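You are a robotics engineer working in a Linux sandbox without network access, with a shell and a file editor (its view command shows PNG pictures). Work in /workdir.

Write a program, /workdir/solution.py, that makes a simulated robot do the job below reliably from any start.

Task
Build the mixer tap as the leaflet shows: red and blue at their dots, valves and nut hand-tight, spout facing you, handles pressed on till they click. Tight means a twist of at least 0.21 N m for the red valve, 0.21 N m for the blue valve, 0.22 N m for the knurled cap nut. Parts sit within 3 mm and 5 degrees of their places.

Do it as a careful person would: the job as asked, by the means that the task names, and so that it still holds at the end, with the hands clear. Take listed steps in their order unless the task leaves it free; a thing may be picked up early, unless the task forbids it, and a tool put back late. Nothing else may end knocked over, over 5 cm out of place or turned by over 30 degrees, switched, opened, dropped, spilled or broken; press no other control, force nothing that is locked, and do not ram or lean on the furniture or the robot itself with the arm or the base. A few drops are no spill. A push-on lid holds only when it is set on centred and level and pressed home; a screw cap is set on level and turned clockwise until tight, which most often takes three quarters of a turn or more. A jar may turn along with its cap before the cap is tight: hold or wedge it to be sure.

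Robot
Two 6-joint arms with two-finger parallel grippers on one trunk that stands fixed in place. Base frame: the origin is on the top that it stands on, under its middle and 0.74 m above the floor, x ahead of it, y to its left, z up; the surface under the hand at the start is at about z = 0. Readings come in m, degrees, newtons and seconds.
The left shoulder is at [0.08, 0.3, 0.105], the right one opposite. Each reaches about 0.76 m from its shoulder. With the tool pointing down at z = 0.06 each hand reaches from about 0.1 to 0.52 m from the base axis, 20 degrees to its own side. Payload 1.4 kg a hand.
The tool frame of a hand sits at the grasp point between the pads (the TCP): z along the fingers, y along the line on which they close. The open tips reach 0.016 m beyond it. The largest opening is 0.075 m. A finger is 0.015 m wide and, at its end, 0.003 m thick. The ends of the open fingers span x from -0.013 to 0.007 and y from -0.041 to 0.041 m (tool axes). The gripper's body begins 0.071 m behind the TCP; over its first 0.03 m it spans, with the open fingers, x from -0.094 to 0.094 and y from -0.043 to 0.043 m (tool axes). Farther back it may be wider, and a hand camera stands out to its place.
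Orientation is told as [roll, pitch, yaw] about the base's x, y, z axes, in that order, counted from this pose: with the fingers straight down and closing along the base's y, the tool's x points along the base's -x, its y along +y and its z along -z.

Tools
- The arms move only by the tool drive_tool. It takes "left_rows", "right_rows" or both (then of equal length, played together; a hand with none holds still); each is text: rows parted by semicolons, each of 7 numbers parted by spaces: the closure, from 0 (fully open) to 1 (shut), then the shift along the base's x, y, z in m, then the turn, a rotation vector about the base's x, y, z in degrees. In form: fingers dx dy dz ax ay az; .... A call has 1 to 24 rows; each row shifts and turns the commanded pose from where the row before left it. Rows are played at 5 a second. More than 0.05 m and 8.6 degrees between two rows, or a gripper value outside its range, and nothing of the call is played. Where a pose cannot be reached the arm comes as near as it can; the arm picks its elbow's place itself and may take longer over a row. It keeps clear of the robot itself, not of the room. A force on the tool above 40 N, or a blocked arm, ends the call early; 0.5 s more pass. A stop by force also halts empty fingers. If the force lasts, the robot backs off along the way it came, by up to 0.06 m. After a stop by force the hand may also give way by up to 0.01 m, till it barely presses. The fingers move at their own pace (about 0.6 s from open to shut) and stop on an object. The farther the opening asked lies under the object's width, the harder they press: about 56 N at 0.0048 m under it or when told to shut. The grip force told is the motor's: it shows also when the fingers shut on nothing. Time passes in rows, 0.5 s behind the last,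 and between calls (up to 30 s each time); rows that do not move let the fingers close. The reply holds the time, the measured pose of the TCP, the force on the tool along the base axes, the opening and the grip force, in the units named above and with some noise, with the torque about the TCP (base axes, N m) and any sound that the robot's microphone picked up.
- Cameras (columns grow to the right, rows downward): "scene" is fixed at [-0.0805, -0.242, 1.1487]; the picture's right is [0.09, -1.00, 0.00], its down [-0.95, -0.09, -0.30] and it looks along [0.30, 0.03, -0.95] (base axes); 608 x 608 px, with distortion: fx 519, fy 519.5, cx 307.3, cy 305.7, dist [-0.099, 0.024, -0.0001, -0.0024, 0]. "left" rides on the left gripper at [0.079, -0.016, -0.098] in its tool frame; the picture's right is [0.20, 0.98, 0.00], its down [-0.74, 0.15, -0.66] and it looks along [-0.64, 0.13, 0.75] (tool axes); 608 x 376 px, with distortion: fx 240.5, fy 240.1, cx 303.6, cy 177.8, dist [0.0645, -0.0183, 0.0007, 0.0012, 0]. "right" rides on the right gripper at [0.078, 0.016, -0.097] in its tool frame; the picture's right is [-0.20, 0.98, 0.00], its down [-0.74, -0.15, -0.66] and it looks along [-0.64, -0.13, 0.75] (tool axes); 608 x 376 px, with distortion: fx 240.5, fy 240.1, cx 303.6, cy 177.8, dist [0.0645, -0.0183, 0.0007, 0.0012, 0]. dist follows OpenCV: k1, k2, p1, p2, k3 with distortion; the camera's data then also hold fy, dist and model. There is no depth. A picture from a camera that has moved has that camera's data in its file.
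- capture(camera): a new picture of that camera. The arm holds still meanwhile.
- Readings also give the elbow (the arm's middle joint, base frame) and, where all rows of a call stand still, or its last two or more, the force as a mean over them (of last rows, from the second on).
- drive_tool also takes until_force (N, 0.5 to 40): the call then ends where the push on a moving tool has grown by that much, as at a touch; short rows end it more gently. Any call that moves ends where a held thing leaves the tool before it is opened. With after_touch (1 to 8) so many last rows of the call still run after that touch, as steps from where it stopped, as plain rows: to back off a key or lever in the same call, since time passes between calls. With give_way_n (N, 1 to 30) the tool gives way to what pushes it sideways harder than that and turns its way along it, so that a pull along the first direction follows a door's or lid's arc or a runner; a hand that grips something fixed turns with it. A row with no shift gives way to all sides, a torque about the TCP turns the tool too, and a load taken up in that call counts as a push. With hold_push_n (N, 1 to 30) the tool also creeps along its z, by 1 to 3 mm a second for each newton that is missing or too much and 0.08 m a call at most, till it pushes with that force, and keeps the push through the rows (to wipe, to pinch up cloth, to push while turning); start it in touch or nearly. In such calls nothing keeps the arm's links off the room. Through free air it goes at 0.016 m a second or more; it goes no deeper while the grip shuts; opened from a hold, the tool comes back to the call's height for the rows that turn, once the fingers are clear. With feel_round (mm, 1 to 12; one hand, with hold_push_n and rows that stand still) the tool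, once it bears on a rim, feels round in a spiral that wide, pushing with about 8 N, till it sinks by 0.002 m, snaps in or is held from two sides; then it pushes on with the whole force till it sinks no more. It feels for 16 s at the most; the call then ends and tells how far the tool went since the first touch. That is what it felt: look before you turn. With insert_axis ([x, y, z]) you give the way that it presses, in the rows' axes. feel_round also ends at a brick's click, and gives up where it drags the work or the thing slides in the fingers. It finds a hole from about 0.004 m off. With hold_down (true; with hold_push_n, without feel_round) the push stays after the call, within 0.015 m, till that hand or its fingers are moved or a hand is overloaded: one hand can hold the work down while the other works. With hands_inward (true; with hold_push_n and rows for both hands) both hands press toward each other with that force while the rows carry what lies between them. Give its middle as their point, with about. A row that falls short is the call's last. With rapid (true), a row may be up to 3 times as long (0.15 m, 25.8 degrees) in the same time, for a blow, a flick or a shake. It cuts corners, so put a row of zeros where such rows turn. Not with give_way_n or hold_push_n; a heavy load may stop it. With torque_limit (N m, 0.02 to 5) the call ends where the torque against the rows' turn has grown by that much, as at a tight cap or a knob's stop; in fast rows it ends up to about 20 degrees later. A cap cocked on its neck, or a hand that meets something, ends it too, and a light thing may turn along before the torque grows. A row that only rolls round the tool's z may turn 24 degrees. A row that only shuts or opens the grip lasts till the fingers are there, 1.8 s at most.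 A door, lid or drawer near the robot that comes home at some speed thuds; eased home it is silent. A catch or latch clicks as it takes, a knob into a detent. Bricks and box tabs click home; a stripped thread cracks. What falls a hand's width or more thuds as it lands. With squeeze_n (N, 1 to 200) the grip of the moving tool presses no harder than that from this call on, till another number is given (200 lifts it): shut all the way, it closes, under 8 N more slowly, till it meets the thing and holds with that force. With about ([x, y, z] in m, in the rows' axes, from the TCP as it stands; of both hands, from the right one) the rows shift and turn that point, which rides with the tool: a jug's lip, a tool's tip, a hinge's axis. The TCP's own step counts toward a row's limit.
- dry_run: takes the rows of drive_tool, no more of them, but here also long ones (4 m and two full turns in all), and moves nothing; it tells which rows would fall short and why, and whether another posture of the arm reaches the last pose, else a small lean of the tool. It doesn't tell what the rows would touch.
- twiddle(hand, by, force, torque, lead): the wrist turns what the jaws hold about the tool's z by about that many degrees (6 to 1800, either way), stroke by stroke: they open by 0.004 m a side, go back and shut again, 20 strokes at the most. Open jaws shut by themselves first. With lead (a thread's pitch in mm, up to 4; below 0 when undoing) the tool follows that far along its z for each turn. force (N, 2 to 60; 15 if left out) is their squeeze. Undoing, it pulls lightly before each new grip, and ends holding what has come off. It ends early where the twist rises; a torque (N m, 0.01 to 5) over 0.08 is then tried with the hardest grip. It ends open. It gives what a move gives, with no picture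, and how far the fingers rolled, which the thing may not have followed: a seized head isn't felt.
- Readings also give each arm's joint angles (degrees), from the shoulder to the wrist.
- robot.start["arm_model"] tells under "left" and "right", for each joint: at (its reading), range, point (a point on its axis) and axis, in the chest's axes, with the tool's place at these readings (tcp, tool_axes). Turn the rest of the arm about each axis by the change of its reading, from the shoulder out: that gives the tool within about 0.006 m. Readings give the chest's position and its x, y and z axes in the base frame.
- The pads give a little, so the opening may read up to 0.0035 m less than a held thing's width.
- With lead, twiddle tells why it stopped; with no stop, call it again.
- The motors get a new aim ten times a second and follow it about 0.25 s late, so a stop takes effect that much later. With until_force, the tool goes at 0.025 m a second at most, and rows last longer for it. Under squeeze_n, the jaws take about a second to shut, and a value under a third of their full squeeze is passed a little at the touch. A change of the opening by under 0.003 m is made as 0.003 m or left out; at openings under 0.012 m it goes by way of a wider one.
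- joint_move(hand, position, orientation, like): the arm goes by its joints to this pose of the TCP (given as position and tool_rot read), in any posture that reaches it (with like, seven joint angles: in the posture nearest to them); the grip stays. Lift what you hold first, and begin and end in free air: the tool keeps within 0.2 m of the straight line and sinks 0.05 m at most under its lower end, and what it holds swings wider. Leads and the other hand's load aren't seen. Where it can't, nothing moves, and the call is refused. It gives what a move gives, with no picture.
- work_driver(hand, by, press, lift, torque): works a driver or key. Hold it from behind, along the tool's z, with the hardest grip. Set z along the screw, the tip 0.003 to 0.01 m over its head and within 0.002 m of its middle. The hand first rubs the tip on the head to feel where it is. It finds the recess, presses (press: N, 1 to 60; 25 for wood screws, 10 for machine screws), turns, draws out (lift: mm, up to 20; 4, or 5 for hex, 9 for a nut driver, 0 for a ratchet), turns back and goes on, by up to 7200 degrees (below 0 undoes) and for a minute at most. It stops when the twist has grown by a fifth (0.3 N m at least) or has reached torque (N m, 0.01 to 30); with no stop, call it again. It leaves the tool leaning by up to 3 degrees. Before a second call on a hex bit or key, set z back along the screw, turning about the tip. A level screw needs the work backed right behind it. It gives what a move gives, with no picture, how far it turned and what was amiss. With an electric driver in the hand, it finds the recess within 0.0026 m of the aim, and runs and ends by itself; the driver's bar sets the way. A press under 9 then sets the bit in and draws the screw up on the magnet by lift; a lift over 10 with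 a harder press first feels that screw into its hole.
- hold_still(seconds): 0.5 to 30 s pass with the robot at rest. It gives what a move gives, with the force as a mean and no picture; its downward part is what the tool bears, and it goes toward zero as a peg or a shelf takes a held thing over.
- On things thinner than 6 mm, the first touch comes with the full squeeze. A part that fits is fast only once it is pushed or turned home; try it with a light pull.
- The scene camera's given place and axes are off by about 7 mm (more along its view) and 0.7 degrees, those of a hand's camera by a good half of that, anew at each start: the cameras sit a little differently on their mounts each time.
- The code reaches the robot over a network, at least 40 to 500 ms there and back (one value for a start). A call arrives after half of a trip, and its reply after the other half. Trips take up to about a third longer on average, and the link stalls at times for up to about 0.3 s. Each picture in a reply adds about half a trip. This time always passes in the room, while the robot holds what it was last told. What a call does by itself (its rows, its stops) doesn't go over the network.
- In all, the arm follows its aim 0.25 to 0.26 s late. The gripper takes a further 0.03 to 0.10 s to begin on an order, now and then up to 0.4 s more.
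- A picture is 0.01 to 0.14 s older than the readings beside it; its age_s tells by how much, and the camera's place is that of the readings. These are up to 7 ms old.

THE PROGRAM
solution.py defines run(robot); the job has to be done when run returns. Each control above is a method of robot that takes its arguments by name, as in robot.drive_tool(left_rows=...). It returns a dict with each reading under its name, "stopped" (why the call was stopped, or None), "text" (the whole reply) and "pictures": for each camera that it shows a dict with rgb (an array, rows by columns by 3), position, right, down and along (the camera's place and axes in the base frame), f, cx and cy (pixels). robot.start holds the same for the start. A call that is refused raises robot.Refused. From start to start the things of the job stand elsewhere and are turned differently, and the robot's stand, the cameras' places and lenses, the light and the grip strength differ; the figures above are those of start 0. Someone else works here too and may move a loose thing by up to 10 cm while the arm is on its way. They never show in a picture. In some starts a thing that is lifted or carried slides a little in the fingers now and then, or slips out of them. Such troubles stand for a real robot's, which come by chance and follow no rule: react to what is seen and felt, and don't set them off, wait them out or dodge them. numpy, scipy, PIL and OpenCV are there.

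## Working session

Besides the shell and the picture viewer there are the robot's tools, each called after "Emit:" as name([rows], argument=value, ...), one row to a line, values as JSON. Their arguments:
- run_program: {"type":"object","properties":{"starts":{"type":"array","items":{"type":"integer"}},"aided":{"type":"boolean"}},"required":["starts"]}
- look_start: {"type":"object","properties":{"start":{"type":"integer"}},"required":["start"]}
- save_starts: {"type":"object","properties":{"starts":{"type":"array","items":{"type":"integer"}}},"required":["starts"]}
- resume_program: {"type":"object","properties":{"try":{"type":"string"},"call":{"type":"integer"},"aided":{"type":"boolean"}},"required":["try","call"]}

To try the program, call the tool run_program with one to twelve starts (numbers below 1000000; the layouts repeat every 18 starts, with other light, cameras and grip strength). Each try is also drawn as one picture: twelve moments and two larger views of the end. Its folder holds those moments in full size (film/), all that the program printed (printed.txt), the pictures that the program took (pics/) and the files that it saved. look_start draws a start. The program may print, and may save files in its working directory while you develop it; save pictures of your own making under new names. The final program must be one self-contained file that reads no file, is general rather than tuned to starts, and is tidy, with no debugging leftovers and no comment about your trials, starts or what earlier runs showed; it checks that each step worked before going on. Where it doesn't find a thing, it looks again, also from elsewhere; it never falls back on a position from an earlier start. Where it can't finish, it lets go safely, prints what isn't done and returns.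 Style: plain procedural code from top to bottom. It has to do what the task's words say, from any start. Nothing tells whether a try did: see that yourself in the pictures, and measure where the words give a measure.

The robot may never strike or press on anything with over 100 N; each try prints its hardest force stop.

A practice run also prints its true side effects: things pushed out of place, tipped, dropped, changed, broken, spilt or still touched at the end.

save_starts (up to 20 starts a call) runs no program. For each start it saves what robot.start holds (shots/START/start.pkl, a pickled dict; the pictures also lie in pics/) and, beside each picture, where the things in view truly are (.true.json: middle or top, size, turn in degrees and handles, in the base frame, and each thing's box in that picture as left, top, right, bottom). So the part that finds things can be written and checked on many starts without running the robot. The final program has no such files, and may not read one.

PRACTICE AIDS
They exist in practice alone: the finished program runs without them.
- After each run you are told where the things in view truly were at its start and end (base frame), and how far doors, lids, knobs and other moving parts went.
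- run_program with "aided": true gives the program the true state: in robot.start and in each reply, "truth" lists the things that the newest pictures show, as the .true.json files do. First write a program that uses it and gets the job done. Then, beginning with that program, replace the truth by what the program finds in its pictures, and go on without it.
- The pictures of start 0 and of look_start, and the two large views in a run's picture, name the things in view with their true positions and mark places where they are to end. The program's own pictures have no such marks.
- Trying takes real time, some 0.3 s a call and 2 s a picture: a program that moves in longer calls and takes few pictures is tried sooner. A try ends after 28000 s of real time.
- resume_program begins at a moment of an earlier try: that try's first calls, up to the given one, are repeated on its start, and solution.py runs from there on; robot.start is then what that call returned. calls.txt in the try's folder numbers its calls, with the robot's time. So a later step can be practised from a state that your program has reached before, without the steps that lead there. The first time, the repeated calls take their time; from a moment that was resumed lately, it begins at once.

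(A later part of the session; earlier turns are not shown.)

```bash
cd /workdir; cat src/c_see.py src/d_shapes.py
```

```text
# ---------------------------------------------------------------- pictures

def make_view(picture, q, opening):
    rgb = np.ascontiguousarray(picture["rgb"], np.uint8)
    lens = np.array([[picture["f"], 0, picture["cx"]], [0, picture["fy"], picture["cy"]], [0, 0, 1]])
    view = Record(rgb=rgb, lens=lens, dist=np.array(picture["dist"], float), q=q, opening=opening,
                  image=cv2.GaussianBlur((rgb / np.float32(255)) ** 0.75 * 255, (0, 0), 0.5), edges=None)
    pose_view(view)
    return view


def pose_view(view):
    view.tool = true_tool(view.q)
    view.eye = view.tool @ true_mount(S.errors)
    view.free = finger_mask(view)


def pixels(view, local):
    """Where points, given in the camera's frame, show in the picture; far outside if behind it."""
    depth = np.maximum(local[..., 2], 1.0)
    x, y = local[..., 0] / depth, local[..., 1] / depth
    r2 = np.minimum(x * x + y * y, 3.0)
    k1, k2, p1, p2 = view.dist[:4]
    gain = 1 + k1 * r2 + k2 * r2 * r2
    u = x * gain + 2 * p1 * x * y + p2 * (r2 + 2 * x * x)
    v = y * gain + p1 * (r2 + 2 * y * y) + 2 * p2 * x * y
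    return np.stack([u, v], -1) * np.diag(view.lens)[:2] + view.lens[:2, 2]


def project(view, points):
    return pixels(view, carry(inverse(view.eye), points))


def rays(view, uv):
    flat = cv2.undistortPoints(np.asarray(uv, float).reshape(-1, 1, 2), view.lens, view.dist).reshape(-1, 2)
    return unit(np.c_[flat, np.ones(len(flat))] @ view.eye[:3, :3].T)


def on_level(view, uv, height):
    ray = rays(view, uv)
    return origin(view.eye) + ray * ((height - view.eye[2, 3]) / np.minimum(ray[:, 2:], -1e-3))


def sample(image, uv, how=cv2.INTER_LINEAR):
    flat = np.asarray(uv, np.float32).reshape(-1, 2)
    padded = np.resize(flat, (len(flat) // 1024 + 1, 1024, 2))
    values = cv2.remap(image, padded, None, how).reshape((-1,) + image.shape[2:])
    return values[:len(flat)].reshape(uv.shape[:-1] + image.shape[2:])


def is_free(view, uv):
    return sample(view.free, uv, cv2.INTER_NEAREST) > 0


def finger_points(opening, side, points):
    return np.array(points, float) * [1, side, 1] + [0, side * opening / 2, 0]


def finger_mask(view):
    """Marks the part of the picture that the gripper leaves free."""
    free = np.zeros(view.rgb.shape[:2], np.uint8)
    free[3:262, 3:-3] = 1
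    camera = inverse(view.eye) @ view.tool
    for side in (1, -1):
        back = finger_points(view.opening, side, FINGER_BACK)
        pad = finger_points(view.opening, side, FINGER_PAD)
        outline = pixels(view, carry(camera, np.r_[back[::-1], pad])).round().astype(np.int32)
        cv2.fillPoly(free, [outline], 0)
        cv2.polylines(free, [outline], True, 0, 5)
    return free


# ---------------------------------------------------------------- outlines of things

def rim(radius, height, centre=(0, 0), start=0, end=360):
    count = int(np.clip(radius * (end - start) / 130, 4 + (end - start) / 40, 48))
    angle = np.radians(start + (np.arange(count) + 0.5) * (end - start) / count)
    cos, sin = np.cos(angle), np.sin(angle)
    return np.c_[centre[0] + radius * cos, centre[1] + radius * sin, height + 0 * cos, -sin, cos, 0 * cos]


def line(*corners, step=4.0):
    pieces = []
    for a, b in zip(np.array(corners[:-1], float), np.array(corners[1:], float)):
        count = max(int(length(b - a) / step), 1)
        share = (np.arange(count)[:, None] + 0.5) / count
        pieces.append(np.c_[a + share * (b - a), np.tile(unit(b - a), (count, 1))])
    return np.concatenate(pieces)


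def bar(a, b, radius, bore=0.0):
    return [*a, *b, radius, bore]


def rod(radius, low, high, centre=(0, 0), bore=0.0):
    return bar((*centre, low), (*centre, high), radius, bore)


def shape(edges, rods=(), solids=(), soft=()):
    """Sharp edges, cylinders whose sides show, and cylinders that only hide what is behind them.

    Soft edges show only where they stand against the background.
    """
    sides = [np.c_[piece, np.full(len(piece), way * r[6])] for r in rods for way in (1, -1)
             for piece in [line(r[:3], r[3:6], step=2.5)]]
    edges = [np.c_[edge, np.full(len(edge), flag)] for flag, group in enumerate((edges, soft)) for edge in group]
    return Record(edges=np.concatenate(edges), sides=np.concatenate(sides + [np.zeros((0, 7))]),
                  solids=np.array(list(rods) + list(solids), float).reshape(-1, 8))


def moved_solids(solids, pose):
    return np.c_[carry(pose, solids[:, :3]), carry(pose, solids[:, 3:6]), solids[:, 6:]]


def hidden(points, eye, solids, skin=0.3):
    """Which points lie behind one of the cylinders, as seen from the eye."""
    axis = unit(solids[:, 3:6] - solids[:, :3])
    height = length(solids[:, 3:6] - solids[:, :3])
    start = points[:, None] - solids[:, :3]
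    way = (eye - points)[:, None]
    start_z, way_z = (start * axis).sum(2), (way * axis).sum(2) + 1e-9
    a = (way * way).sum(2) - way_z**2 + 1e-9
    b = (start * way).sum(2) - start_z * way_z
    c = (start * start).sum(2) - start_z**2
    square = b * b - a * (c - (solids[:, 6] - skin) ** 2)
    root = np.sqrt(np.maximum(square, 0))
    low, high = (skin - start_z) / way_z, (height - skin - start_z) / way_z
    enter = np.maximum(np.maximum((-b - root) / a, np.minimum(low, high)), 0)
    leave = np.minimum(np.minimum((-b + root) / a, np.maximum(low, high)), 1)
    widest = np.maximum((a * enter + 2 * b) * enter, (a * leave + 2 * b) * leave) + c
    return ((square > 0) & (leave > enter) & (widest >= (solids[:, 7] + skin) ** 2 * (solids[:, 7] > 0))).any(1)


def outline(form, eye):
    """The points and directions of a shape's edges that face an eye given in the shape's frame."""
    middle, axis, radius = form.sides[:, :3], form.sides[:, 3:6], form.sides[:, 6:]
    toward = eye - middle
    toward -= axis * (toward * axis).sum(1, keepdims=True)
    near = np.minimum(abs(radius) / length(toward)[:, None], 0.99)
    side = abs(radius) * near * unit(toward) + radius * np.sqrt(1 - near**2) * np.cross(axis, unit(toward))
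    points, ways = np.r_[form.edges[:, :3], middle + side], np.r_[form.edges[:, 3:6], axis]
    shown = ~hidden(points, eye, form.solids)
    soft = np.flatnonzero(form.edges[:, 6])
    shown[soft] &= ~hidden(points[soft], 2 * points[soft] - eye, form.solids)
    return points[shown], ways[shown]


def seen_outline(view, form, pose, screens):
    """The same in the world, without what the fingers or the screening cylinders hide."""
    points, ways = outline(form, origin(inverse(pose) @ view.eye))
    points, ways = carry(pose, points), ways @ pose[:3, :3].T
    shown = is_free(view, project(view, points))
    if screens is not None and len(screens):
        shown[shown] = ~hidden(points[shown], origin(view.eye), screens)
    return points[shown], ways[shown]


def normals(view, points, ways):
    uv = project(view, points)
    along = unit(project(view, points + 0.1 * ways) - uv)
    return uv, along[..., ::-1] * [1, -1]


def edge_map(view):
    """Strength and doubled direction of the picture's edges, sharp and blurred."""
    if view.edges is None:
        gx, gy = (cv2.Sobel(view.image, cv2.CV_32F, *d, scale=1 / 8) for d in ((1, 0), (0, 1)))
        xx, yy, xy = (gx * gx).sum(2), (gy * gy).sum(2), (gx * gy).sum(2)
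        field = np.dstack([xx - yy, 2 * xy]) / (xx + yy + 90)[..., None] * view.free[..., None]
        view.edges = field.astype(np.float32)
    return view.edges


def edge_scores(view, points, ways):
    """How well outlines (the last axis but one runs along each) lie on edges, from -1 to 1."""
    uv, n = normals(view, points, ways)
    field = sample(edge_map(view), uv)
    return (field[..., 0] * (n[..., 0] ** 2 - n[..., 1] ** 2) + field[..., 1] * 2 * n[..., 0] * n[..., 1]).mean(-1)


def best_pose(view, form, poses, screens=None):
    """The best of some poses that lie near one another, and its score."""
    middle = poses[len(poses) // 2]
    points, ways = seen_outline(view, form, middle, screens)
    if len(points) < 8:
        return middle, 0.0
    stride = len(points) // 150 + 1
    moves = poses @ inverse(middle)
    scores = edge_scores(view, carry(moves, points[::stride]), ways[::stride] @ np.swapaxes(moves[:, :3, :3], 1, 2))
    return poses[scores.argmax()], scores.max()


def nearest_edges(view, uv, normal, reach):
    """The distance along each normal to the picture's edge, and that edge's weight."""
    steps = np.arange(-reach - 0.5, reach + 0.51, 0.25)
    profile = sample(view.image, uv[:, None] + steps[:, None] * normal[:, None], cv2.INTER_CUBIC)
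    slope, steps = length(profile[:, 4:] - profile[:, :-4]), steps[2:-2]
    best = (slope * np.exp(-0.5 * (steps / reach) ** 2)).argmax(1)
    strength = slope[np.arange(len(best)), best]
    found = (best > 0) & (best < len(steps) - 1) & (strength > 7)
    return steps[best], found * np.minimum(strength / 22, 1)


def fit(views, form, pose, spread, pivot=None, screens=None, prior=None, reaches=(4, 3, 2.5, 2, 1.5, 1.5)):
    """Moves a pose until the shape's outline lies on the edges in the pictures.

    spread tells how far it may turn about and shift along the pivot's axes from the prior pose.
    """
    prior = pose if prior is None else prior
    pivot = shift(origin(prior)) if pivot is None else pivot
    x = numbers(inverse(pivot) @ pose @ inverse(prior) @ pivot)
    stiffness = np.diag(1 / np.array(spread, float) ** 2)
    for reach in reaches:
        information, pull, matched, count = np.zeros((6, 6)), -stiffness @ x, 0.0, 0
        nudges = pivot @ motion(x + 0.01 * np.eye(6)) @ inverse(pivot @ motion(x))
        for view in views:
            points, ways = seen_outline(view, form, pose, screens)
            if len(points) < 4:
                continue
            uv, normal = normals(view, points, ways)
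            gap, weight = nearest_edges(view, uv, normal, reach)
            slopes = ((project(view, carry(nudges, points)) - uv) * normal).sum(2) / 0.01
            matched += np.sum(weight * (abs(gap) < 0.8))
            count += len(points)
            weight = weight / (1 + (3 * gap / reach) ** 2) / 0.6
            information += (slopes * weight) @ slopes.T
            pull += slopes @ (weight * gap)
        x = x + np.linalg.solve(information + stiffness, pull)
        pose = pivot @ motion(x) @ inverse(pivot) @ prior
    return Record(pose=pose, x=x, information=information, match=matched / max(count, 1), count=count)


# ---------------------------------------------------------------- the things of the job

PLATE_TOP, SOCKET_TOP, BOSS_TOP, POST_TOP, STUD_TOP = 62.2, 81.4, 85.0, 117.0, 130.0
SOCKETS = {"red": (0.0, 76.0), "blue": (0.0, -76.0)}
DOTS = np.array([[-11, 38.1, PLATE_TOP], [-11, -38.1, PLATE_TOP]])
TAP = shape(
    [rim(r, z, at) for at in SOCKETS.values() for r, z in ((16, SOCKET_TOP), (9.3, BOSS_TOP))]
    + [rim(6.8, PLATE_TOP, dot) for dot in DOTS] + [rim(10.9, POST_TOP), rim(4.9, STUD_TOP)]
    + [line((x, -79, PLATE_TOP), (x, 92, PLATE_TOP)) for x in (-27, 27)]
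    + [rim(27, PLATE_TOP, (0, -79), 180, 360), line((-13, 106, PLATE_TOP), (13, 106, PLATE_TOP)),
       rim(14, PLATE_TOP, (13, 92), 0, 90), rim(14, PLATE_TOP, (-13, 92), 90, 180)],
    [rod(16, 65, SOCKET_TOP, at) for at in SOCKETS.values()] + [rod(10.9, 65, POST_TOP), rod(4.9, POST_TOP, STUD_TOP)],
    [rod(10.8, 62, BOSS_TOP, at) for at in SOCKETS.values()])
TAP_SOLIDS = np.r_[TAP.solids, [rod(27, 40, PLATE_TOP, (0, y)) for y in np.linspace(-79, 79, 7)],
                   [bar((x, -120, z), (x, 120, z), r) for x, z, r in ((0, 25, 30), (-36, 38, 9), (36, 38, 9))],
                   [bar((-45, y, z), (45, y, z), 10) for y in (-111, 111) for z in (10, 24, 37)]]
ROOM = [block((0, 0), (45, 120), 46), block((0, 0), (12, 140), 4), block((0, 0), (27, 106), PLATE_TOP, 14),
        pillar((0, 0), 11, POST_TOP), pillar((0, 0), 5, STUD_TOP),
        *[pillar(at, 16, BOSS_TOP) for at in SOCKETS.values()],
        block((0, -850), (2000, 500), 900),
        block((0, 864), (2000, 500), 55), block((0, 900), (2000, 500), 120)]


def flat_ring(outer, inner, low, high, shaded=True):
    """A ring with eased edges. Where it is shaded, the upper edge of its hole shows all round."""
    rims = [rim(inner, high), rim(outer, high), rim(outer, low), rim(inner + 0.5, low)]
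    return shape(rims[:shaded], solids=[rod(outer, low, high, bore=inner)], soft=rims[shaded:])


def kind(name, form, height, grips=(), paint=(), squeeze=200, supports=(0, 10), colour=None, symmetry=0):
    """A kind of thing. A grip is a level on its axis, its width there and how far the tips may reach past it."""
    top = form.edges[0, 2]
    return Record(name=name, form=form, height=height, grips=grips, squeeze=squeeze, supports=supports,
                  paint=[(shade, points[:, :3]) for shade, points in paint], colour=colour, symmetry=symmetry,
                  middle=np.array([0, 0, height / 2]), least=0.45 if height < 6 else 0.3, top=top,
                  radii=np.unique(length(form.edges[form.edges[:, 2] == top, :2]).round(1)))


SPOKES = [bar((a * x, a * y, 21), (b * x, b * y, 21), radius)
          for a, b, radius in ((10, 19, 2.4), (21.5, 24.7, 4)) for x, y in ((1, 0), (0, 1), (-1, 0), (0, -1))]
TUBE_PATH = [(17, 19.4), (40, 27.7), (82, 60.5), (103, 63), (117, 53), (117, 30)]
TUBE = [bar((a[0], 0, a[1]), (b[0], 0, b[1]), 7.4) for a, b in zip(TUBE_PATH, TUBE_PATH[1:])]
VALVE = shape([rim(8.6, 0), rim(14.9, 16.2), rim(14.9, 33.9), rim(7, 37.9), rim(3.75, 62)],
              [rod(8.7, 0, 16.2), rod(15.4, 16.2, 33.9), rod(7, 33.9, 37.9), rod(3.85, 37.9, 62)])
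SHROUD = shape([rim(20.5, 46.4), rim(7.7, 46.4), rim(22.2, 44.2), rim(22.2, 0)], [rod(22.2, 0, 44.2)], [rod(20.5, 40, 46.4)])
SPOUT = shape([rim(17.5, 48.7), rim(11.5, 48.7), rim(17.5, 0)], [rod(17.5, 0, 48.2)] + TUBE)
NUT = shape([rim(15.8, 18.9), rim(17.5, 0)], [rod(17.5, 0, 14.7)], [rod(15.8, 14, 18.9), rod(6, 18, 22)])
HANDLE = shape([rim(8.6, 29), rim(10.9, 26.2), rim(10.9, 0)], [rod(10.9, 0, 16)] + SPOKES,
               [rod(9, 15, 25), rod(10.9, 24, 26.2), rod(8.6, 24, 29)])
KINDS = {k.name: k for k in [
    *[kind(colour + " valve", VALVE, 62, [(26, 30, 5), (8, 17, 5), (50, 7.5, 4)],
           [(colour, rim(10, 25)), ("brass", line((0, 0, 46), (0, 0, 60), step=2))], colour=colour) for colour in SOCKETS],
    kind("large ring", flat_ring(19, 11.5, 0.25, 3.75), 4, [(2, 37, 3.5), (2, 37, 2)], [("white", rim(15, 4))]),
    kind("small ring", flat_ring(11.05, 4.55, 0.25, 3.75), 4, [(2, 21.5, 3.5), (2, 21.5, 2)], [("white", rim(8, 4))]),
    kind("washer", flat_ring(16.8, 12.25, 0.45, 4.55, False), 5, [(2.5, 34, 3.5), (2.5, 34, 2)], [("black", rim(14, 5))], squeeze=5),
    kind("spout", SPOUT, 48.7, [(34, 35.5, 12)], [("plain", rim(14.5, 48.7))], supports=(0, 8), symmetry=1),
    *[kind(colour + " handle", HANDLE, 28, [(21, 50, 6)], [(colour, rim(5, 29))], colour=colour, symmetry=4)
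      for colour in SOCKETS],
    kind("shroud", SHROUD, 46.4, [(30, 44, 9)], [("plain", rim(14, 46))]),
    kind("nut", NUT, 22, [(10, 35, 5.5)], [("plain", np.r_[rim(4, 21.5), rim(11, 20.5)])])]}

PEG_SEAT = 18.0
PEGS = [(x, y, r) for x, r in ((-100, 15), (-33, 13.5), (35, 9), (100, 15)) for y in (-32, 32)]
TRAY = kind("tray", shape([line((-135, -62.5, 10), (135, -62.5, 10), (135, 62.5, 10), (-135, 62.5, 10),
                                (-135, -62.5, 10), step=8)], solids=[rod(r, 10, 21.5, (x, y)) for x, y, r in PEGS]), 10)
REST = kind("rest", shape([line((-100, -35, 8), (100, -35, 8), (100, 35, 8), (-100, 35, 8), (-100, -35, 8), step=8)],
                          solids=[rod(11, 8, 46, (x, 0)) for x in (-63, -50, 50, 63)]), 8)
SLABS = {"tray": (135, 62.5), "rest": (100, 35)}


def thing(sort, pose):
    return Record(kind=sort, pose=pose, fitted=False)


def leaflet_blocks(foot, half_width):
    """The leaflet, which leans back from its foot, as a flight of steps."""
    return [block(carry(foot, [300, 0, 0]), (312 - 0.57 * low, half_width), low + 30, 0, azimuth(foot[:3, 0]))
            for low in range(0, 280, 30)]


def blocks_of(item):
    """A thing as obstacles."""
    blocks = []
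    for solid in moved_solids(item.kind.form.solids, item.pose):
        a, b, radius = solid[:3], solid[3:6], solid[6]
        level = length(unit(b - a)[:2])
        half = length((b - a)[:2]) / 2 + radius * np.sqrt(max(1 - level**2, 0))
        blocks.append(block((a + b) / 2, (half, radius), max(a[2], b[2]) + radius * level,
                            min(half, radius) * (level < 0.7), azimuth(b - a)))
    if item.kind.name in SLABS:
        blocks.append(block(origin(item.pose), SLABS[item.kind.name], item.kind.height, 0, azimuth(item.pose[:3, 0])))
    return blocks


def balls_of(sort):
    """Balls along the rims of a thing's cylinders."""
    balls = []
    for solid in sort.form.solids:
        a, b, radius = solid[:3], solid[3:6], solid[6]
        across = np.linalg.svd((b - a)[None])[2][1:]
        size = min(radius, length(b - a) / 2, 5)
        circle = rim(radius - size, 0)[::2, :2] @ across if radius > 8 else np.zeros((1, 3))
        for middle in (a + size * unit(b - a), b - size * unit(b - a)):
            balls.append(np.c_[middle + circle, np.full(len(circle), size if radius > 8 else radius)])
    return np.concatenate(balls)


def moving_balls():
    balls = hand_balls(S.opening)
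    if S.held:
        load = balls_of(S.held.kind)
        balls = np.r_[balls, np.c_[carry(S.hold, load[:, :3]), load[:, 3]]]
    return balls


def obstacles(without=None):
    base = origin(arm_foot(S.errors)) - origin(ARM_FOOT)
    blocks = [block((0, 0), (2000, 2000), S.unknown), pillar(base, 55, 900), pillar(origin(arm_foot(S.errors)), 55, 90)]
    others = [item for item in S.things if item not in (without, S.held)]
    return blocks + ROOM + S.leaflet + S.clutter + [b for item in others for b in blocks_of(item)]


def screens(without=None):
    """The cylinders that may hide something from the camera."""
    return np.concatenate([TAP_SOLIDS] + [moved_solids(item.kind.form.solids, item.pose)
                                          for item in S.things if item is not without])
```

```bash
cd /workdir; cat src/e_calib.py src/f_find.py
```

```text
# ---------------------------------------------------------------- finding the tap, and the arm's errors

def colour_mask(view, colour):
    r, g, b = np.moveaxis(cv2.GaussianBlur(view.rgb, (0, 0), 0.8).astype(np.float32), 2, 0)
    if colour == "red":
        return (r > 2.0 * g + 8) & (r > 1.9 * b + 8) & (g < 1.6 * b + 15) & (view.free > 0)
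    return (b > 1.7 * r + 10) & (b > 1.3 * g + 5) & (view.free > 0)


def blobs(mask, least=12):
    """The middle and the area in pixels of each patch of a mask."""
    _, _, stats, middles = cv2.connectedComponentsWithStats(mask.astype(np.uint8))
    keep = np.flatnonzero(stats[1:, 4] >= least) + 1
    return middles[keep], stats[keep, 4]


def patch_radius(view, uv, area, point):
    """The radius of a level disc at the point that would fill this many pixels."""
    corners = project(view, point + np.eye(3)) - project(view, point)
    return np.sqrt(area / np.pi / max(abs(np.linalg.det(corners[:2, :2])), 1e-6))


def tap_poses(view, red_ray, blue_ray):
    """Poses of the tap, a little tilted in all ways, that put its dots on these rays."""
    tilts = motion(np.c_[grid(np.arange(-8, 8.1, 1), np.arange(-8, 8.1, 1)), np.zeros((289, 4))])
    red, blue = (ray / -(tilts[:, :3, 2] @ ray)[:, None] for ray in (red_ray, blue_ray))
    scale = length(DOTS[0] - DOTS[1]) / length(red - blue)[:, None]
    poses = tilts @ spin(2, azimuth(np.einsum("nji,nj->ni", tilts[:, :3, :3], red - blue)) - 90)
    poses[:, :3, 3] = origin(view.eye) + red * scale - carry(poses, DOTS[0])
    return poses


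def find_tap(view):
    """Fits the tap where a red and a blue dot show at the right distance from each other."""
    dots = {}
    for colour in ("red", "blue"):
        dots[colour] = []
        for uv, area in zip(*blobs(colour_mask(view, colour))):
            point = on_level(view, uv, PLATE_TOP)[0]
            if 4 < patch_radius(view, uv, area, point) < 10:
                dots[colour].append((point, rays(view, uv)[0]))
    best = None
    for (red, red_ray), (blue, blue_ray) in itertools.product(dots["red"], dots["blue"]):
        if 55 < length(red - blue) < 105:
            pose, _ = best_pose(view, TAP, tap_poses(view, red_ray, blue_ray))
            found = fit([view], TAP, pose, [3, 3, 3, 5, 5, 5])
            note("tap", found.match, found.count, numbers(found.pose))  #D
            if found.match > 0.5 and found.count > 120 and (best is None or found.match > best.match):
                best = found
    return best


def camera_slopes(q, errors):
    """The camera's poses, and how the world seems to move in them as each error grows."""
    eye = true_tool(q, errors) @ true_mount(errors)
    others = [true_tool(q, e) @ true_mount(e) for e in errors + 1e-3 * np.diag(ERROR_SPREAD)]
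    return eye, np.stack([numbers(other @ inverse(eye)) for other in others], axis=-1) / 1e-3


def add_sighting(view, found):
    """Keeps where the camera stood by the tap's outline, and how surely."""
    to_pivot = shift(origin(found.pose) - found.x[3:])
    lever = np.stack([numbers(inverse(to_pivot) @ motion(x) @ to_pivot) for x in 1e-3 * np.eye(6)], 1) / 1e-3
    covariance = np.linalg.inv(lever.T @ found.information @ lever + 1e-3 * np.eye(6))
    covariance += np.diag([0.05, 0.05, 0.05, 0.25, 0.25, 0.25]) ** 2
    S.sightings.append((view.q, inverse(found.pose) @ view.eye, np.linalg.inv(np.linalg.cholesky(covariance))))


def solve_errors():
    """The arm's errors that best explain all sightings of the tap; returns their covariance."""
    q, eyes, weights = (np.array(column) for column in zip(*S.sightings))
    for _ in range(5):
        eye, slopes = camera_slopes(q, S.errors)
        misses = (weights @ numbers(eyes @ inverse(eye))[..., None])[..., 0]
        trust = 1 / np.sqrt(1 + (length(misses) / max(4, 2 * np.median(length(misses)))) ** 2)
        rows = np.r_[(weights @ slopes * trust[:, None, None]).reshape(-1, 24), S.error_weights]
        wanted = np.r_[(misses * trust[:, None]).ravel(), S.error_weights @ ((S.error_prior - S.errors) / ERROR_SPREAD)]
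        S.errors = S.errors + ERROR_SPREAD * np.linalg.lstsq(rows, wanted, rcond=None)[0]
    note("misses", length(misses), "\n errors", S.errors)  #D
    return np.linalg.inv(rows.T @ rows)


def measure_mount(views):
    """Finds how the camera sits on its mount from the outline of the open fingers."""
    still = Record(**vars(views[0]))
    still.image = np.median([view.image for view in views], axis=0).astype(np.float32)
    still.free, still.edges, still.eye = np.ones_like(still.free), None, np.eye(4)
    form = shape([line(*finger_points(still.opening, side, points), step=1.5)
                  for side in (1, -1) for points in (FINGER_BACK[:5], FINGER_PAD[:5])])
    still.edges = cv2.GaussianBlur(edge_map(still), (0, 0), 1.5)
    offsets = grid(np.arange(-8, 8.1, 0.8), np.arange(-8, 8.1, 0.8), np.arange(-15, 15.1, 1.5))
    nominal = inverse(CAMERA_MOUNT)
    pose, _ = best_pose(still, form, shift(offsets) @ nominal)
    found = fit([still], form, pose, ERROR_SPREAD[18:], pivot=np.eye(4), prior=nominal)
    note("mount", found.match, found.count, -found.x)  #D
    if found.match < 0.5:
        return False
    S.error_prior[18:] = numbers(inverse(motion(found.x)))
    scaled = found.information / 4 * np.outer(ERROR_SPREAD[18:], ERROR_SPREAD[18:])
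    S.error_weights[18:, 18:] = np.linalg.cholesky(scaled + np.eye(6)).T
    return True


def lookouts():
    """Joint angles, high over the table, from which the hand may take a picture."""
    azimuths, out, height, lean, bank, roll = grid(
        np.arange(-90, 91, 15), (100, 160, 220, 280, 340, 400, 460), (150, 190, 230), (-8, 3, 14, 25, 36),
        (-14, 0, 14), (-100, -50, 0, 50, 100)).T
    poses = spin(2, azimuths) @ shift(np.c_[out, 0 * out, height]) @ spin(1, -lean) @ spin(0, bank) @ spin(2, roll) @ DOWN
    poses = shift(origin(arm_foot(S.errors))) @ poses
    q = joints_for(poses)
    keep = (joint_margin(q) > 6) & (abs(q[:, 0]) < 75) & ((bank == 0) | (np.arange(len(q)) % 7 == 0))
    return q[keep][arm_room(q[keep], hand_balls(75)[::2], obstacles()).min(1) > 25]


def in_sight(q, points):
    """Which points the camera would see past the fingers from each of these joint angles, and from how far."""
    eyes = true_tool(q) @ true_mount(S.errors)
    local = carry(inverse(eyes), points)
    free = cv2.erode(S.open_view.free, np.ones((21, 21), np.uint8), borderValue=0)
    return sample(free, pixels(S.open_view, local), cv2.INTER_NEAREST) > 0, length(local), eyes


def raise_hands():
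    """Lifts both hands clear of everything; the left one then stays out of the way."""
    rows = {}
    for side, swing in (("left", 15), ("right", 0)):
        start = np.delete(S.reading[side + "_joint angles"], 2)
        begin = forward(start)
        poses = [shift(origin(begin) + [out, 0, up]) @ attitude(start[0], lean)
                 for out, up, lean in ((0, 14, 1), (2, 30, 6), (4, 50, 13), (0, 72, 20), (-15, 95, 25), (-40, 110, 27))]
        path = [start, *backward(np.array(poses))]
        path += [path[-1] + [swing * share, 0, 0, 0, 0, 0] for share in (0.33, 0.67, 1, 1)]
        rows[side + "_rows"] = ";".join(row_texts(path, 0))
    take_reading(S.robot.drive_tool(**rows))
    if S.reading["stopped"]:
        raise Failed("the hands could not be raised")


def first_sight_of_tap():
    for out, height, lean, swing in [(*place, swing) for place in ((190, 205, 17), (270, 205, 18))
                                     for swing in (15, -8, 38)]:
        goal = backward(spin(2, swing) @ shift([out, 0, height]) @ attitude(0, lean))
        path = joint_line(S.q, goal)
        play(np.r_[path, path[-1:], path[-1:]])
        view = look()
        found = find_tap(view)
        if found:
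            add_sighting(view, found)
            S.foot_guess = S.foot_guess - origin(found.pose) * [1, 1, 0]
            return view
    raise Failed("the tap was not found")


def calibrate():
    """Finds the tap and looks at it from many postures to learn where the hand truly is."""
    S.foot_guess, S.errors, S.sightings = origin(ARM_FOOT), np.zeros(24), []
    S.error_prior, S.error_weights = np.zeros(24), np.eye(24)
    S.open_view = first_sight_of_tap()
    views = [S.open_view]
    covariance = solve_errors()
    q = lookouts()
    marks = np.r_[DOTS, [[x, y, PLATE_TOP] for x in (-27, 27) for y in (-100, -40, 40, 100)],
                  [[0, 76, BOSS_TOP], [0, -76, BOSS_TOP], [0, 0, STUD_TOP]]]
    seen, distance, eyes = in_sight(q, marks)
    clear_dots = np.array([not hidden(DOTS, origin(eye), TAP.solids, -7).any() for eye in eyes])
    steep = (eyes[:, 2, 3] - PLATE_TOP) / distance[:, :2].max(1) > 0.55
    q = q[seen[:, :2].all(1) & (seen.mean(1) > 0.75) & (distance[:, :2].max(1) < 310) & clear_dots & steep]
    slopes = camera_slopes(q, S.errors)[1] / np.array([0.1, 0.1, 0.1, 0.4, 0.4, 0.4])[:, None]
    note("calibration views", len(q))  #D
    while len(S.sightings) < 12 and len(views) < 24 and len(q):
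        gain = np.linalg.slogdet(np.eye(6) + slopes @ covariance @ np.swapaxes(slopes, 1, 2))[1]
        strain = abs(q - S.q).max(1)
        best = np.argmax(gain - strain * (0.4 if len(S.sightings) < 2 else 0.012) - 99 * (strain < 15))
        goal, q, slopes = q[best], np.delete(q, best, 0), np.delete(slopes, best, 0)
        if not try_travel(goal):
            continue
        views.append(look())
        found = find_tap(views[-1])
        if found:
            add_sighting(views[-1], found)
            covariance = solve_errors()
        if len(views) == 5 and measure_mount(views):
            covariance = solve_errors()
    if len(S.sightings) < 7 or not measure_mount(views):
        raise Failed("the hand's camera could not be calibrated")
    solve_errors()
    for view in views:
        pose_view(view)
    return views


# ---------------------------------------------------------------- finding the loose things

MAP_X, MAP_Y = np.arange(-360, 301, 2.0), np.arange(-350, 401, 2.0)
NEAR = shift(grid(*[np.arange(-4.5, 4.6, 1.5)] * 2, [0]))


def tones(rgb):
    """Redness, blueness and brightness on a log scale, counted from the table's."""
    r, g, b = np.moveaxis(np.log(rgb + np.float32(6)), -1, 0)
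    return np.stack([r - g, b - g, g], axis=-1) - S.table_tone


def has_colour(rgb, colour):
    red, blue, light = np.moveaxis(tones(rgb), -1, 0)
    plain = blue - red > 0.27
    return {"plain": plain, "grey": (blue - red > 0.36) & (light < 0.3) & (light > -0.7) & (blue > 0.2),
            "white": plain & (light > 0.1), "black": light < -0.55,
            "red": (red > 0.3) & (blue > -0.05), "blue": (blue > 0.55) & (red < -0.3),
            "brass": (blue < -0.2) | (light > 0.4)}[colour]


def uncovered(view, solids):
    """The free part of a picture without what these cylinders cover."""
    free = view.free.copy()
    circle = rim(1, 0)[:, :2]
    for solid in solids:
        across = circle @ np.linalg.svd((solid[3:6] - solid[:3])[None])[2][1:] * (solid[6] + 2)
        local = carry(inverse(view.eye), np.r_[solid[:3] + across, solid[3:6] + across])
        if local[:, 2].max() > 20:
            cv2.fillConvexPoly(free, cv2.convexHull(pixels(view, local).clip(-3000, 3000).astype(np.int32)), 0)
    return free


def table_map(views):
    """The table from above: at each place the middle one of the colours that the pictures show there."""
    places = grid(MAP_X, MAP_Y, [8])
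    layers = np.full((len(views), len(places), 3), np.inf, np.float32)
    for layer, view in zip(layers, views):
        uv = project(view, places)
        seen = (sample(uncovered(view, TAP_SOLIDS), uv, cv2.INTER_NEAREST) > 0) & (length(places - origin(view.eye)) < 430)
        layer[seen] = sample(view.rgb, uv[seen])
    count = np.isfinite(layers[..., 0]).sum(0)
    layers.sort(axis=0)
    middle = np.nan_to_num(layers[np.maximum(count - 1, 0) // 2, np.arange(len(places))], posinf=0)
    return middle.reshape(len(MAP_X), len(MAP_Y), 3), (count > 0).reshape(len(MAP_X), len(MAP_Y))


def find_slab(evidence, half, yaws, border=(8, 8, 8)):
    """The pose of the rectangle that is most marked on the map inside and least along its border."""
    reach = int(max(half) / 2) + 12
    offsets = grid(*[np.arange(-reach, reach + 1) * 2.0] * 2, [0])
    best, best_score = None, 0.0
    for yaw in yaws:
        x, y, _ = carry(spin(2, -yaw), offsets).T
        inside = (abs(x) < half[0]) & (abs(y) < half[1])
        around = (x > -half[0] - border[0]) & (x < half[0] + border[1]) & (abs(y) < half[1] + border[2]) & ~inside
        kernel = (inside / inside.sum() - around / around.sum()).reshape(2 * reach + 1, -1)
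        scores = cv2.filter2D(evidence.astype(np.float32), -1, kernel, borderType=cv2.BORDER_CONSTANT)
        i, j = np.unravel_index(scores.argmax(), scores.shape)
        if scores[i, j] > best_score:
            best, best_score = shift([MAP_X[i], MAP_Y[j], 0]) @ spin(2, yaw), scores[i, j]
    note("slab", half, best_score, numbers(best))  #D
    return best if best_score > 0.4 else None


def circle_seeds(view, free, radii, height):
    """Where level circles of these radii and this height may lie, by the votes of the picture's edges."""
    field = edge_map(view)
    strength = length(field) * free
    rows, columns = np.nonzero(strength > 0.25)
    angle = np.arctan2(field[rows, columns, 1], field[rows, columns, 0]) / 2
    uv = np.c_[columns, rows]
    if len(uv) == 0:
        return np.zeros((0, 3))
    points = on_level(view, uv, height)
    along = on_level(view, uv + np.c_[-np.sin(angle), np.cos(angle)], height) - points
    weights = strength[rows, columns] * np.minimum(length(along), 3) * (length(points - origin(view.eye)) < 400)
    normal = np.cross(unit(along), UP)
    votes = sum(np.histogram2d(*(points + way * r * normal)[:, :2].T, (MAP_X, MAP_Y), weights=weights)[0]
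                for r in radii for way in (1, -1))
    votes = cv2.GaussianBlur(votes, (0, 0), 0.7)
    peaks = np.argwhere((votes == cv2.dilate(votes, np.ones((7, 7)))) & (votes > 0.12 * sum(radii)))
    peaks = peaks[np.argsort(-votes[tuple(peaks.T)])[:60]]
    return np.c_[MAP_X[peaks[:, 0]] + 1, MAP_Y[peaks[:, 1]] + 1, np.full(len(peaks), height)]


def colour_seeds(view, free, colour, height, smallest, largest):
    mask = has_colour(cv2.GaussianBlur(view.rgb, (0, 0), 0.8), colour) & (free > 0)
    points = [(on_level(view, uv, height)[0], uv, area) for uv, area in zip(*blobs(mask))]
    return [point for point, uv, area in points if smallest < patch_radius(view, uv, area, point) < largest]


def paint_share(view, sort, pose):
    """How much of a thing's marked points shows the colours that it should."""
    shares = []
    for colour, points in sort.paint:
        uv = project(view, carry(pose, points))
        uv = uv[is_free(view, uv)]
        shares.append(has_colour(sample(view.rgb, uv), colour).mean() if len(uv) else 0.7)
    return np.mean(shares)


def judge(view, sort, poses, spread, hiding):
    """Fits a thing at the best of some poses and scores how well the picture bears it out."""
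    pose = max((best_pose(view, sort.form, NEAR @ pose, hiding) for pose in poses), key=lambda best: best[1])[0]
    found = fit([view], sort.form, pose, spread, shift(carry(pose, sort.middle)), hiding, reaches=(3, 2, 1.5, 1.5))
    return scored(view, sort, found, hiding)


def scored(view, sort, found, hiding):
    points, ways = seen_outline(view, sort.form, found.pose, hiding)
    found.share = len(points) / max(len(outline(sort.form, origin(inverse(found.pose) @ view.eye))[0]), 1)
    found.edges = edge_scores(view, points, ways) if len(points) > 7 else 0.0
    found.score = found.edges * min(0.25 + paint_share(view, sort, found.pose), 1)
    return found


def lying(point, level, yaws):
    """Poses of a part on its side with this level of its axis at the point."""
    return shift(point) @ spin(2, yaws) @ spin(1, 90) @ shift([0, 0, -level])


def supports(point):
    """The heights at which a thing could rest at this place."""
    if not (MAP_X[0] < point[0] < MAP_X[-1] and MAP_Y[0] < point[1] < 337) or distances(point, S.leaflet).min() < 0:
        return []
    levels = [0]
    for item in S.things:
        if item.kind.name in SLABS:
            outside = (abs(carry(inverse(item.pose), point)[:2]) - SLABS[item.kind.name]).max()
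            if outside < 6:
                levels = levels[:int(outside > -12)] + [item.kind.height]
    return levels


def guesses(view, free, sort):
    """Groups of poses, one group for each place in the picture where such a thing may be."""
    groups = []
    for support in sort.supports:
        if sort.name.endswith("valve"):
            found = [lying(point, 25, np.arange(0, 360, 12))
                     for point in colour_seeds(view, free, sort.colour, support + 15.3, 9, 30)]
            found += [[shift(point - 25 * UP)] for point in colour_seeds(view, free, sort.colour, support + 25, 9, 30)]
        elif sort.name.endswith("handle"):
            found = [shift(point - 28 * UP) @ spin(2, np.arange(0, 90, 8))
                     for point in colour_seeds(view, free, sort.colour, support + 28, 4, 12)]
        else:
            found = [shift(point - sort.top * UP) @ spin(2, np.arange(0, 360, 7 if sort.symmetry else 360))
                     for point in circle_seeds(view, free, sort.radii, support + sort.top)]
        groups += [poses for poses in found if support in supports(carry(poses[0], sort.middle))][:4]
    pegs = [carry(item.pose, [x, y, PEG_SEAT]) for item in S.things if item.kind is TRAY for x, y, _ in PEGS]
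    return groups + [[shift(peg)] for peg in pegs if sort.height < 6 and is_free(view, project(view, peg))]


def agreement(views, sort, pose, hiding):
    """Fits a thing in all pictures that should show it; returns its mean pose and its mean score."""
    middle = carry(pose, sort.middle)
    views = sorted((v for v in views if is_free(v, project(v, middle))), key=lambda v: length(origin(v.eye) - middle))
    finds = [(v, judge(v, sort, [pose], [4, 4, 8, 4, 4, 2], hiding)) for v in views[:8]]
    finds = [(found, found.share**2 * (150 / max(length(origin(v.eye) - middle), 150)) ** 2)
             for v, found in finds if found.share > 0.4]
    if not finds:
        return pose, 0.0
    scores, weights = np.array([found.score for found, _ in finds]), np.array([weight for _, weight in finds])
    pivot = shift(middle)
    moves = numbers(inverse(pivot) @ np.array([found.pose for found, _ in finds]) @ inverse(pose) @ pivot)
    move = np.average(moves, axis=0, weights=weights * np.maximum(scores, 0.01) ** 4)
    return pivot @ motion(move) @ inverse(pivot) @ pose, scores @ weights / (weights.sum() + 0.05)


def candidates(views, sort):
    """The poses at which the pictures may show a thing of this kind, with their scores, the likeliest first."""
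    hiding = screens()
    finds = [judge(view, sort, poses, [3, 3, 8, 4, 4, 2], hiding)
             for view in views for poses in guesses(view, uncovered(view, hiding), sort)]
    finds = sorted((f for f in finds if f.score > 0.15 and f.share > 0.45), key=lambda f: -f.score * min(f.share, 0.8))
    poses = []
    for found in finds:
        if all(length(carry(found.pose, sort.form.solids[-1, 3:6]) - carry(p, sort.form.solids[-1, 3:6])) > 9 for p in poses):
            poses.append(found.pose)
    return sorted((agreement(views, sort, pose, hiding) for pose in poses[:7]), key=lambda c: -c[1])


def find_furnishings(views):
    """Finds the leaflet, the tray, the spout's rest and the near edge of the other kit on a map of the table."""
    picture, seen = table_map(views)
    S.table_tone = S.table_tone + np.median(tones(picture[seen]), axis=0)
    leaflet = find_slab(has_colour(picture, "white") & seen, (8, 215), np.arange(-20, 21), (10, 0, 12))
    if leaflet is not None:
        S.leaflet = leaflet_blocks(leaflet, 222)
    grey = has_colour(picture, "grey") & seen
    S.things = [item for item in S.things if item.kind.name not in SLABS]
    for sort, yaws in ((TRAY, np.arange(-45, 46)), (REST, np.arange(0, 180, 2))):
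        pose = find_slab(grey, SLABS[sort.name], yaws)
        if pose is not None:
            S.things.append(thing(sort, pose))
            grey &= (distances(grid(MAP_X, MAP_Y, [0]), blocks_of(S.things[-1])[-1:]) > 8).reshape(grey.shape)
    other = cv2.morphologyEx((has_colour(picture, "plain") | ~seen).astype(np.uint8), cv2.MORPH_OPEN, np.ones((5, 5)))
    places = grid(MAP_X[::4], MAP_Y[::4], [0])[other[::4, ::4].ravel() > 0]
    places = places[(abs(places[:, 1] - 342) < 22) & (abs(places[:, 0]) < 200)]
    slabs = [b for item in S.things if item.kind.name in SLABS for b in blocks_of(item)]
    S.clutter = [pillar(place, 5, 55) for place in places[distances(places, S.leaflet + slabs).min(1) > 14]]


def add_things(views, sort, count):
    """Notes up to so many things of a kind that the pictures show and that aren't known yet."""
    added = []
    for pose, score in candidates(views, sort) if count else []:
        middle = carry(pose, sort.middle)
        known = [carry(item.pose, item.kind.middle) for item in S.things if item.kind.name not in SLABS]
        if score > sort.least and len(added) < count and all(length(middle - other) > 22 for other in known):
            added.append(thing(sort, pose))
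            S.things.append(added[-1])
            S.clutter = [b for b in S.clutter if distances(np.array([*b[:2], 0]), blocks_of(added[-1])).min() > 12]
            note("found", sort.name, score, numbers(pose))  #D
    return added


def survey(centre, radius, most):
    """Pictures that show each place on the table within the radius twice."""
    cells = grid(np.arange(-340, 281, 35), np.arange(-335, 331, 35), [20])
    foot = origin(arm_foot(S.errors))
    cells = cells[(length((cells - centre)[:, :2]) < radius) & (length(cells - foot) > 100) & (length(cells - foot) < 660)
                  & (cells[:, 0] > foot[0] - 30) & (distances(cells, ROOM + S.leaflet).min(1) > 0)]
    q = lookouts()
    seen, distance, eyes = in_sight(q, cells)
    seen &= (distance < 380) & ((eyes[:, 2, 3, None] - 20) / distance > 0.6)
    useful = seen.sum(1) > 0.2 * seen.sum(1).max()
    q, seen, eyes = q[useful], seen[useful], eyes[useful]
    seen &= ~np.array([hidden(cells, origin(eye), TAP_SOLIDS, -8) for eye in eyes])
    need, chosen, views = np.full(len(cells), 2), [], []
    while len(chosen) < most and (seen @ need**2).max() > 1:
        best = np.argmax(seen @ need**2)
        chosen.append(q[best])
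        need = np.maximum(need - seen[best], 0)
        seen[abs(q - q[best]).max(1) < 25] = False
    while chosen:
        if try_travel(chosen.pop(np.argmin([abs(goal - S.q).max() for goal in chosen]))):
            views.append(look())
    return views
```

```bash
cd /workdir; cat src/g_plan.py src/h_handle.py
```

```text
# ---------------------------------------------------------------- choosing a grasp

def grasp(grip, lean):
    """The pose of the tool in the frame of the part that it holds."""
    level, _, reach = grip
    corner = 0.5 + 2.5 * np.clip(lean / 30, -1, 1) * (reach < 4)
    return shift([0, 0, level]) @ attitude(0, lean) @ shift([-corner, 0, reach - FINGER_TIP])


def pose_costs(poses, rise, opening, blocks):
    """How awkward it is to come down by so much to each of these poses of the tool; infinite where it can't be."""
    q = joints_for(poses)
    high = joints_for(shift(rise * UP) @ poses)
    margin = np.minimum(joint_margin(q), joint_margin(high))
    stretch = np.nan_to_num(np.minimum(q[:, 2], high[:, 2]))
    costs = np.full(len(poses), np.inf)
    good = np.flatnonzero((margin > 5) & (stretch > 30))
    if len(good):
        balls = hand_balls(opening)
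        balls[:, 3] += np.clip((-balls[:, 2] - 10) / 16, 0, 4)
        room = arm_room(q[good], balls, blocks)
        costs[good] = (np.where(room.min(1) > -0.6, 0, np.inf) + (np.clip(1 - room / 7, 0, 2) ** 2).sum(1) * 4
                       + np.clip(1 - margin[good] / 20, 0, 1) * 2 + np.clip(1 - stretch[good] / 60, 0, 1) * 3
                       + (q[good, 5] / 130) ** 2 + ((q[good, 4] - 90) / 50) ** 2)
    return costs


def place_costs(poses, rise, grip, blocks):
    return pose_costs(poses, rise, grip[1] + 8, blocks) + ((172 - tilt(poses)) / 25) ** 2


def nearby(blocks, point, radius=520):
    return [b for b, gap in zip(blocks, distances(point, blocks)) if gap < (radius if b[7] > 150 else 190)]


def level_frame(pose):
    """The same pose, turned about its own axis until its y axis is level."""
    return pose @ spin(2, azimuth(pose[2, :2])) if 20 < tilt(pose) < 160 else pose


def grasp_plans(item, pose, goals, rise, grips, coming=()):
    """Ways to take a part from a pose and bring it to one of the goal poses, the easiest first."""
    sort = item.kind
    headings = np.arange(0, 360, 90 if sort.symmetry == 4 else 10)
    frame = pose if sort.symmetry else level_frame(pose)
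    blocks = obstacles(item) + list(coming)
    own = [blocks_of(thing(sort, p))[1:] * (sort.symmetry == 1) for p in (pose, goals[0])]
    there, here = nearby(blocks, origin(pose)) + own[0], nearby(blocks, origin(goals[0])) + own[1]
    plans = []
    for (rank, grip), lean in itertools.product(enumerate(grips), np.arange(-175, 180, 5)):
        holds = spin(2, headings) @ grasp(grip, lean)
        picks = frame @ holds
        steep, bank = 180 - tilt(picks), np.degrees(np.arcsin(abs(picks[:, 2, 1])))
        usable = (steep < 62) & (bank < 22) & (180 - tilt(goals @ holds[:, None]).max(1) < 75)
        if not usable.any():
            continue
        holds, picks, gaps = holds[usable], picks[usable], (5.5, 3)
        cost = np.array([pose_costs(picks, 45, grip[1] + 2 * gap, there) + 6 / gap for gap in gaps])
        gap = np.take(gaps, cost.argmin(0))
        cost = cost.min(0) + (steep[usable] / 45) ** 2 + (bank[usable] / 12) ** 2 + 2.5 * rank
        choices = np.argsort(cost)[:len(cost) if sort.symmetry == 1 else 1]
        for i in choices[np.isfinite(cost[choices])]:
            total = cost[i] + place_costs(goals @ holds[i], rise, grip, here)
            if np.isfinite(total.min()):
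                plans.append(Record(cost=total.min(), item=item, grip=grip, gap=gap[i], pick=picks[i],
                                    goal=goals[total.argmin()], lean=lean))
    return sorted(plans, key=lambda plan: plan.cost)


def free_spots(item, coming=()):
    """Places on the table, well apart, where there is room to put a part down and to take it anew."""
    spots = grid(np.arange(-240, 161, 20), np.arange(-280, 281, 20), [0])
    room = distances(spots, obstacles(item)[1:] + list(coming)).min(1)
    reach = length(spots - origin(arm_foot(S.errors)))
    costs = np.clip(100 - room, 0, None) + 0.25 * abs(reach - 320) + 0.05 * length(spots - origin(item.pose))
    chosen = []
    for i in np.argsort(costs):
        if room[i] > 48 and len(chosen) < 6 and all(length(spots[i] - other) > 65 for other in chosen):
            chosen.append(spots[i])
    return chosen


def fitting_plans(item, pose, job, coming=()):
    """Ways to take a part from a pose straight to its place on the tap."""
    grips = item.kind.grips[:2 if item.kind.height < 6 else 1]
    return grasp_plans(item, pose, goal_poses(job), hover_height(job), grips, coming)


def moving_plans(item, job, coming=()):
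    """Ways to put a part down elsewhere, such that it can go from there to its place."""
    sort, rests, plans = item.kind, [], []
    for spot in free_spots(item, coming):
        yaws = bearing(spot) + 180 + np.array([0, -35, 35, -75, 75])
        poses = shift(spot) @ spin(2, yaws[:1]) if tilt(item.pose) < 40 else lying(
            spot + sort.form.solids[:, 6].max() * UP, sort.middle[2], yaws)
        rests += [(plan.cost, pose) for pose in poses for plan in fitting_plans(item, pose, job, coming)[:1]]
    for later, pose in sorted(rests, key=lambda rest: rest[0])[:6]:
        for plan in grasp_plans(item, item.pose, pose @ spin(2, np.arange(0, 360, 10)), 40, sort.grips)[:1]:
            plan.cost += later
            plans.append(plan)
    return sorted(plans, key=lambda plan: plan.cost)


# ---------------------------------------------------------------- taking and putting down

def settle(pose, point, across, up, tries):
    """Glides to a pose again and again until a point of the tool is this near its place."""
    for _ in range(tries):
        glide(pose)
        off = carry(tool(), point) - carry(pose, point)
        note("  settle", off)  #D
        if length(off[:2]) < across and abs(off[2]) < up:
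            return


def lower(depth, give, step=3.0):
    """Lowers the held part by this much, unless it lags by more than give; returns how far it sank."""
    def height():
        return (tool() @ S.hold)[2, 3]

    top, asked = height(), 0.0
    while top - height() < depth - 0.6 and asked - (top - height()) < give:
        way = min(step, depth - (top - height()) + 0.8)
        nudge(-way * UP, 4.1)
        asked += way
        note("  lower", asked, top - height(), S.reading["right_force"])  #D
        check_hold()
    return top - height()


def forget(item):
    S.lost_at = carry(item.pose, item.kind.middle)
    S.things = [other for other in S.things if other is not item]


def inspect(item, spread):
    """Measures a loose thing from where the hand is; fails if it is not there."""
    view, sort = look(), item.kind
    turn = 1.5 if tilt(item.pose) < 15 else 3
    pivot = shift(carry(item.pose, sort.middle))
    starts = shift(grid((-4, 4), (-4, 4), [0])) @ item.pose if spread > 3 else [item.pose]
    if sort.symmetry and spread > 3:
        starts = [pivot @ spin(2, yaw) @ inverse(pivot) @ start for start in starts for yaw in (0, -8, 8)]
    found = judge(view, sort, starts, [turn, turn, 8, spread, spread, spread / 2], screens(item))
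    note("inspect", sort.name, found.score, found.match, found.share, origin(found.pose) - origin(item.pose), found.x)  #D
    keep(view, "inspect", [(sort.name, found.pose)])  #D
    if found.score < 0.2 or found.share < 0.3:
        forget(item)
        raise Failed("the %s is no longer where it was" % sort.name)
    item.pose = found.pose


def check_hold():
    if S.held and S.opening < 2.5:
        S.held.pose = tool() @ S.hold
        forget(S.held)
        S.held = None
        raise Failed("a part slipped out of the fingers")


def grip_frame(view):
    """A frame in the held part, between the pads, with y across them and z away from the camera."""
    point = carry(S.hold, S.grip[0] * UP)
    ray = point - origin(true_mount(S.errors))
    return view.tool @ shift(point) @ spin(1, azimuth(ray[[2, 0]]))


def measure_hold(view, hiding=None):
    """Measures how the part sits between the fingers; it may have slid or swung since the last look."""
    sort, pivot = S.held.kind, grip_frame(view)
    last, spread = view.tool @ S.hold, np.array([1.5, 8, 1.5, 3, 0.4, 1.5])
    if sort.symmetry:
        last, _ = best_pose(view, sort.form, last @ spin(2, np.arange(-16, 16.1, 0.5)), hiding)
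    slips = pivot @ shift(grid(np.arange(-9, 9.1, 0.75), (-0.6, 0, 0.6), (-4, 0, 4))) @ inverse(pivot)
    finds = []
    for swing in np.arange(-24, 25, 6 if sort.height < 6 else 4):
        pose, _ = best_pose(view, sort.form, slips @ pivot @ spin(1, swing) @ inverse(pivot) @ last, hiding)
        found = scored(view, sort, fit([view], sort.form, pose, spread, pivot, hiding, last, (2.5, 2, 1.5, 1.5)), hiding)
        found.worth = (found.edges - 0.15) * found.count - 3 * length(found.x / spread)
        finds.append(found)
    found = max(finds, key=lambda found: found.worth)
    note("hold", sort.name, found.edges, found.match, found.x, S.opening)  #D
    keep(view, "hold", [(sort.name, found.pose)])  #D
    if found.match < 0.3 or abs(S.opening - S.grip[1]) > 6:
        raise Failed("the %s sits badly in the fingers" % sort.name)
    S.hold = inverse(view.tool) @ found.pose
    S.held.pose = found.pose


def shut_on(item, grip):
    """Shuts the fingers on a part; the pads bring it to their middle and square it."""
    hold = inverse(tool()) @ item.pose
    point = carry(hold, grip[0] * UP)
    skew = np.cross(hold[:3, 2], unit(hold[:3, 2] * [1, 0, 1])) * (item.kind.height > 6)
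    S.hold = motion([*np.degrees(skew), point[0], 0, point[2]]) @ shift(-point) @ hold
    set_opening(0, squeeze_n=item.kind.squeeze)
    S.held, S.grip = item, grip
    note("gripped", S.opening, S.reading["right_gripper_force"], point)  #D
    check_hold()


def take(plan):
    """Takes a part as planned, after two looks from close by, and lifts it."""
    item, (level, width, _) = plan.item, plan.grip
    hold = inverse(plan.pick) @ item.pose
    point = carry(hold, level * UP)
    top = max(b[7] for b in blocks_of(item)[:1 if item.kind.symmetry == 1 else None])
    note("take", item.kind.name, "lean", plan.lean, "cost", plan.cost, plan.grip, plan.gap, joints_for(plan.pick))  #D
    set_opening(width + 2 * plan.gap)
    travel(joints_for(lifted(plan.pick, min(top + 38 - plan.pick[2, 3], 70))))
    inspect(item, 5)
    settle(lifted(item.pose @ inverse(hold), max(top + 19 - plan.pick[2, 3], 10) if top < 35 else 22), point, 2, 3, 2)
    inspect(item, 2)
    glide(lifted(item.pose @ inverse(hold), 5))
    settle(item.pose @ inverse(hold), point, 1.2, 0.7, 3)
    shut_on(item, plan.grip)
    withdraw(40)
    check_hold()
    measure_hold(look())


def placing_pose(goals, rise):
    """The easiest pose of the tool that brings the part, as it is held, to one of the goals."""
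    blocks = nearby(obstacles(), origin(goals[0]))
    for extra in (0, 2, 5, 10, 20):
        places = lifted(goals @ inverse(S.hold), extra)
        costs = place_costs(places, rise - extra, S.grip, blocks)
        if np.isfinite(costs.min()):
            return lifted(places[costs.argmin()], -extra)
    raise Failed("the %s can't be brought to its place as it is held" % S.held.kind.name)


def let_go(rise):
    S.held.pose = tool() @ S.hold
    S.held = None
    set_opening(min(S.opening + 9, 75))
    withdraw(rise)


def put_down(goals):
    """Sets the held part down gently on the table."""
    place = placing_pose(goals, 40)
    travel(joints_for(lifted(place, 40)))
    check_hold()
    measure_hold(look())
    place = placing_pose(goals, 40)
    settle(lifted(place, 6), np.zeros(3), 3, 3, 2)
    lower(12, 5)
    let_go(45)


def search(sort):
    """Looks for a missing part, first where one was lost and then all over the table."""
    centre = np.zeros(3) if S.lost_at is None else S.lost_at
    for radius, most in ((120, 4), (260, 8), (1000, 14), (1000, 14))[2 * (S.lost_at is None):]:
        if add_things(survey(centre, radius, most), sort, 1):
            return
    raise Failed("the %s was not found" % sort.name)
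```

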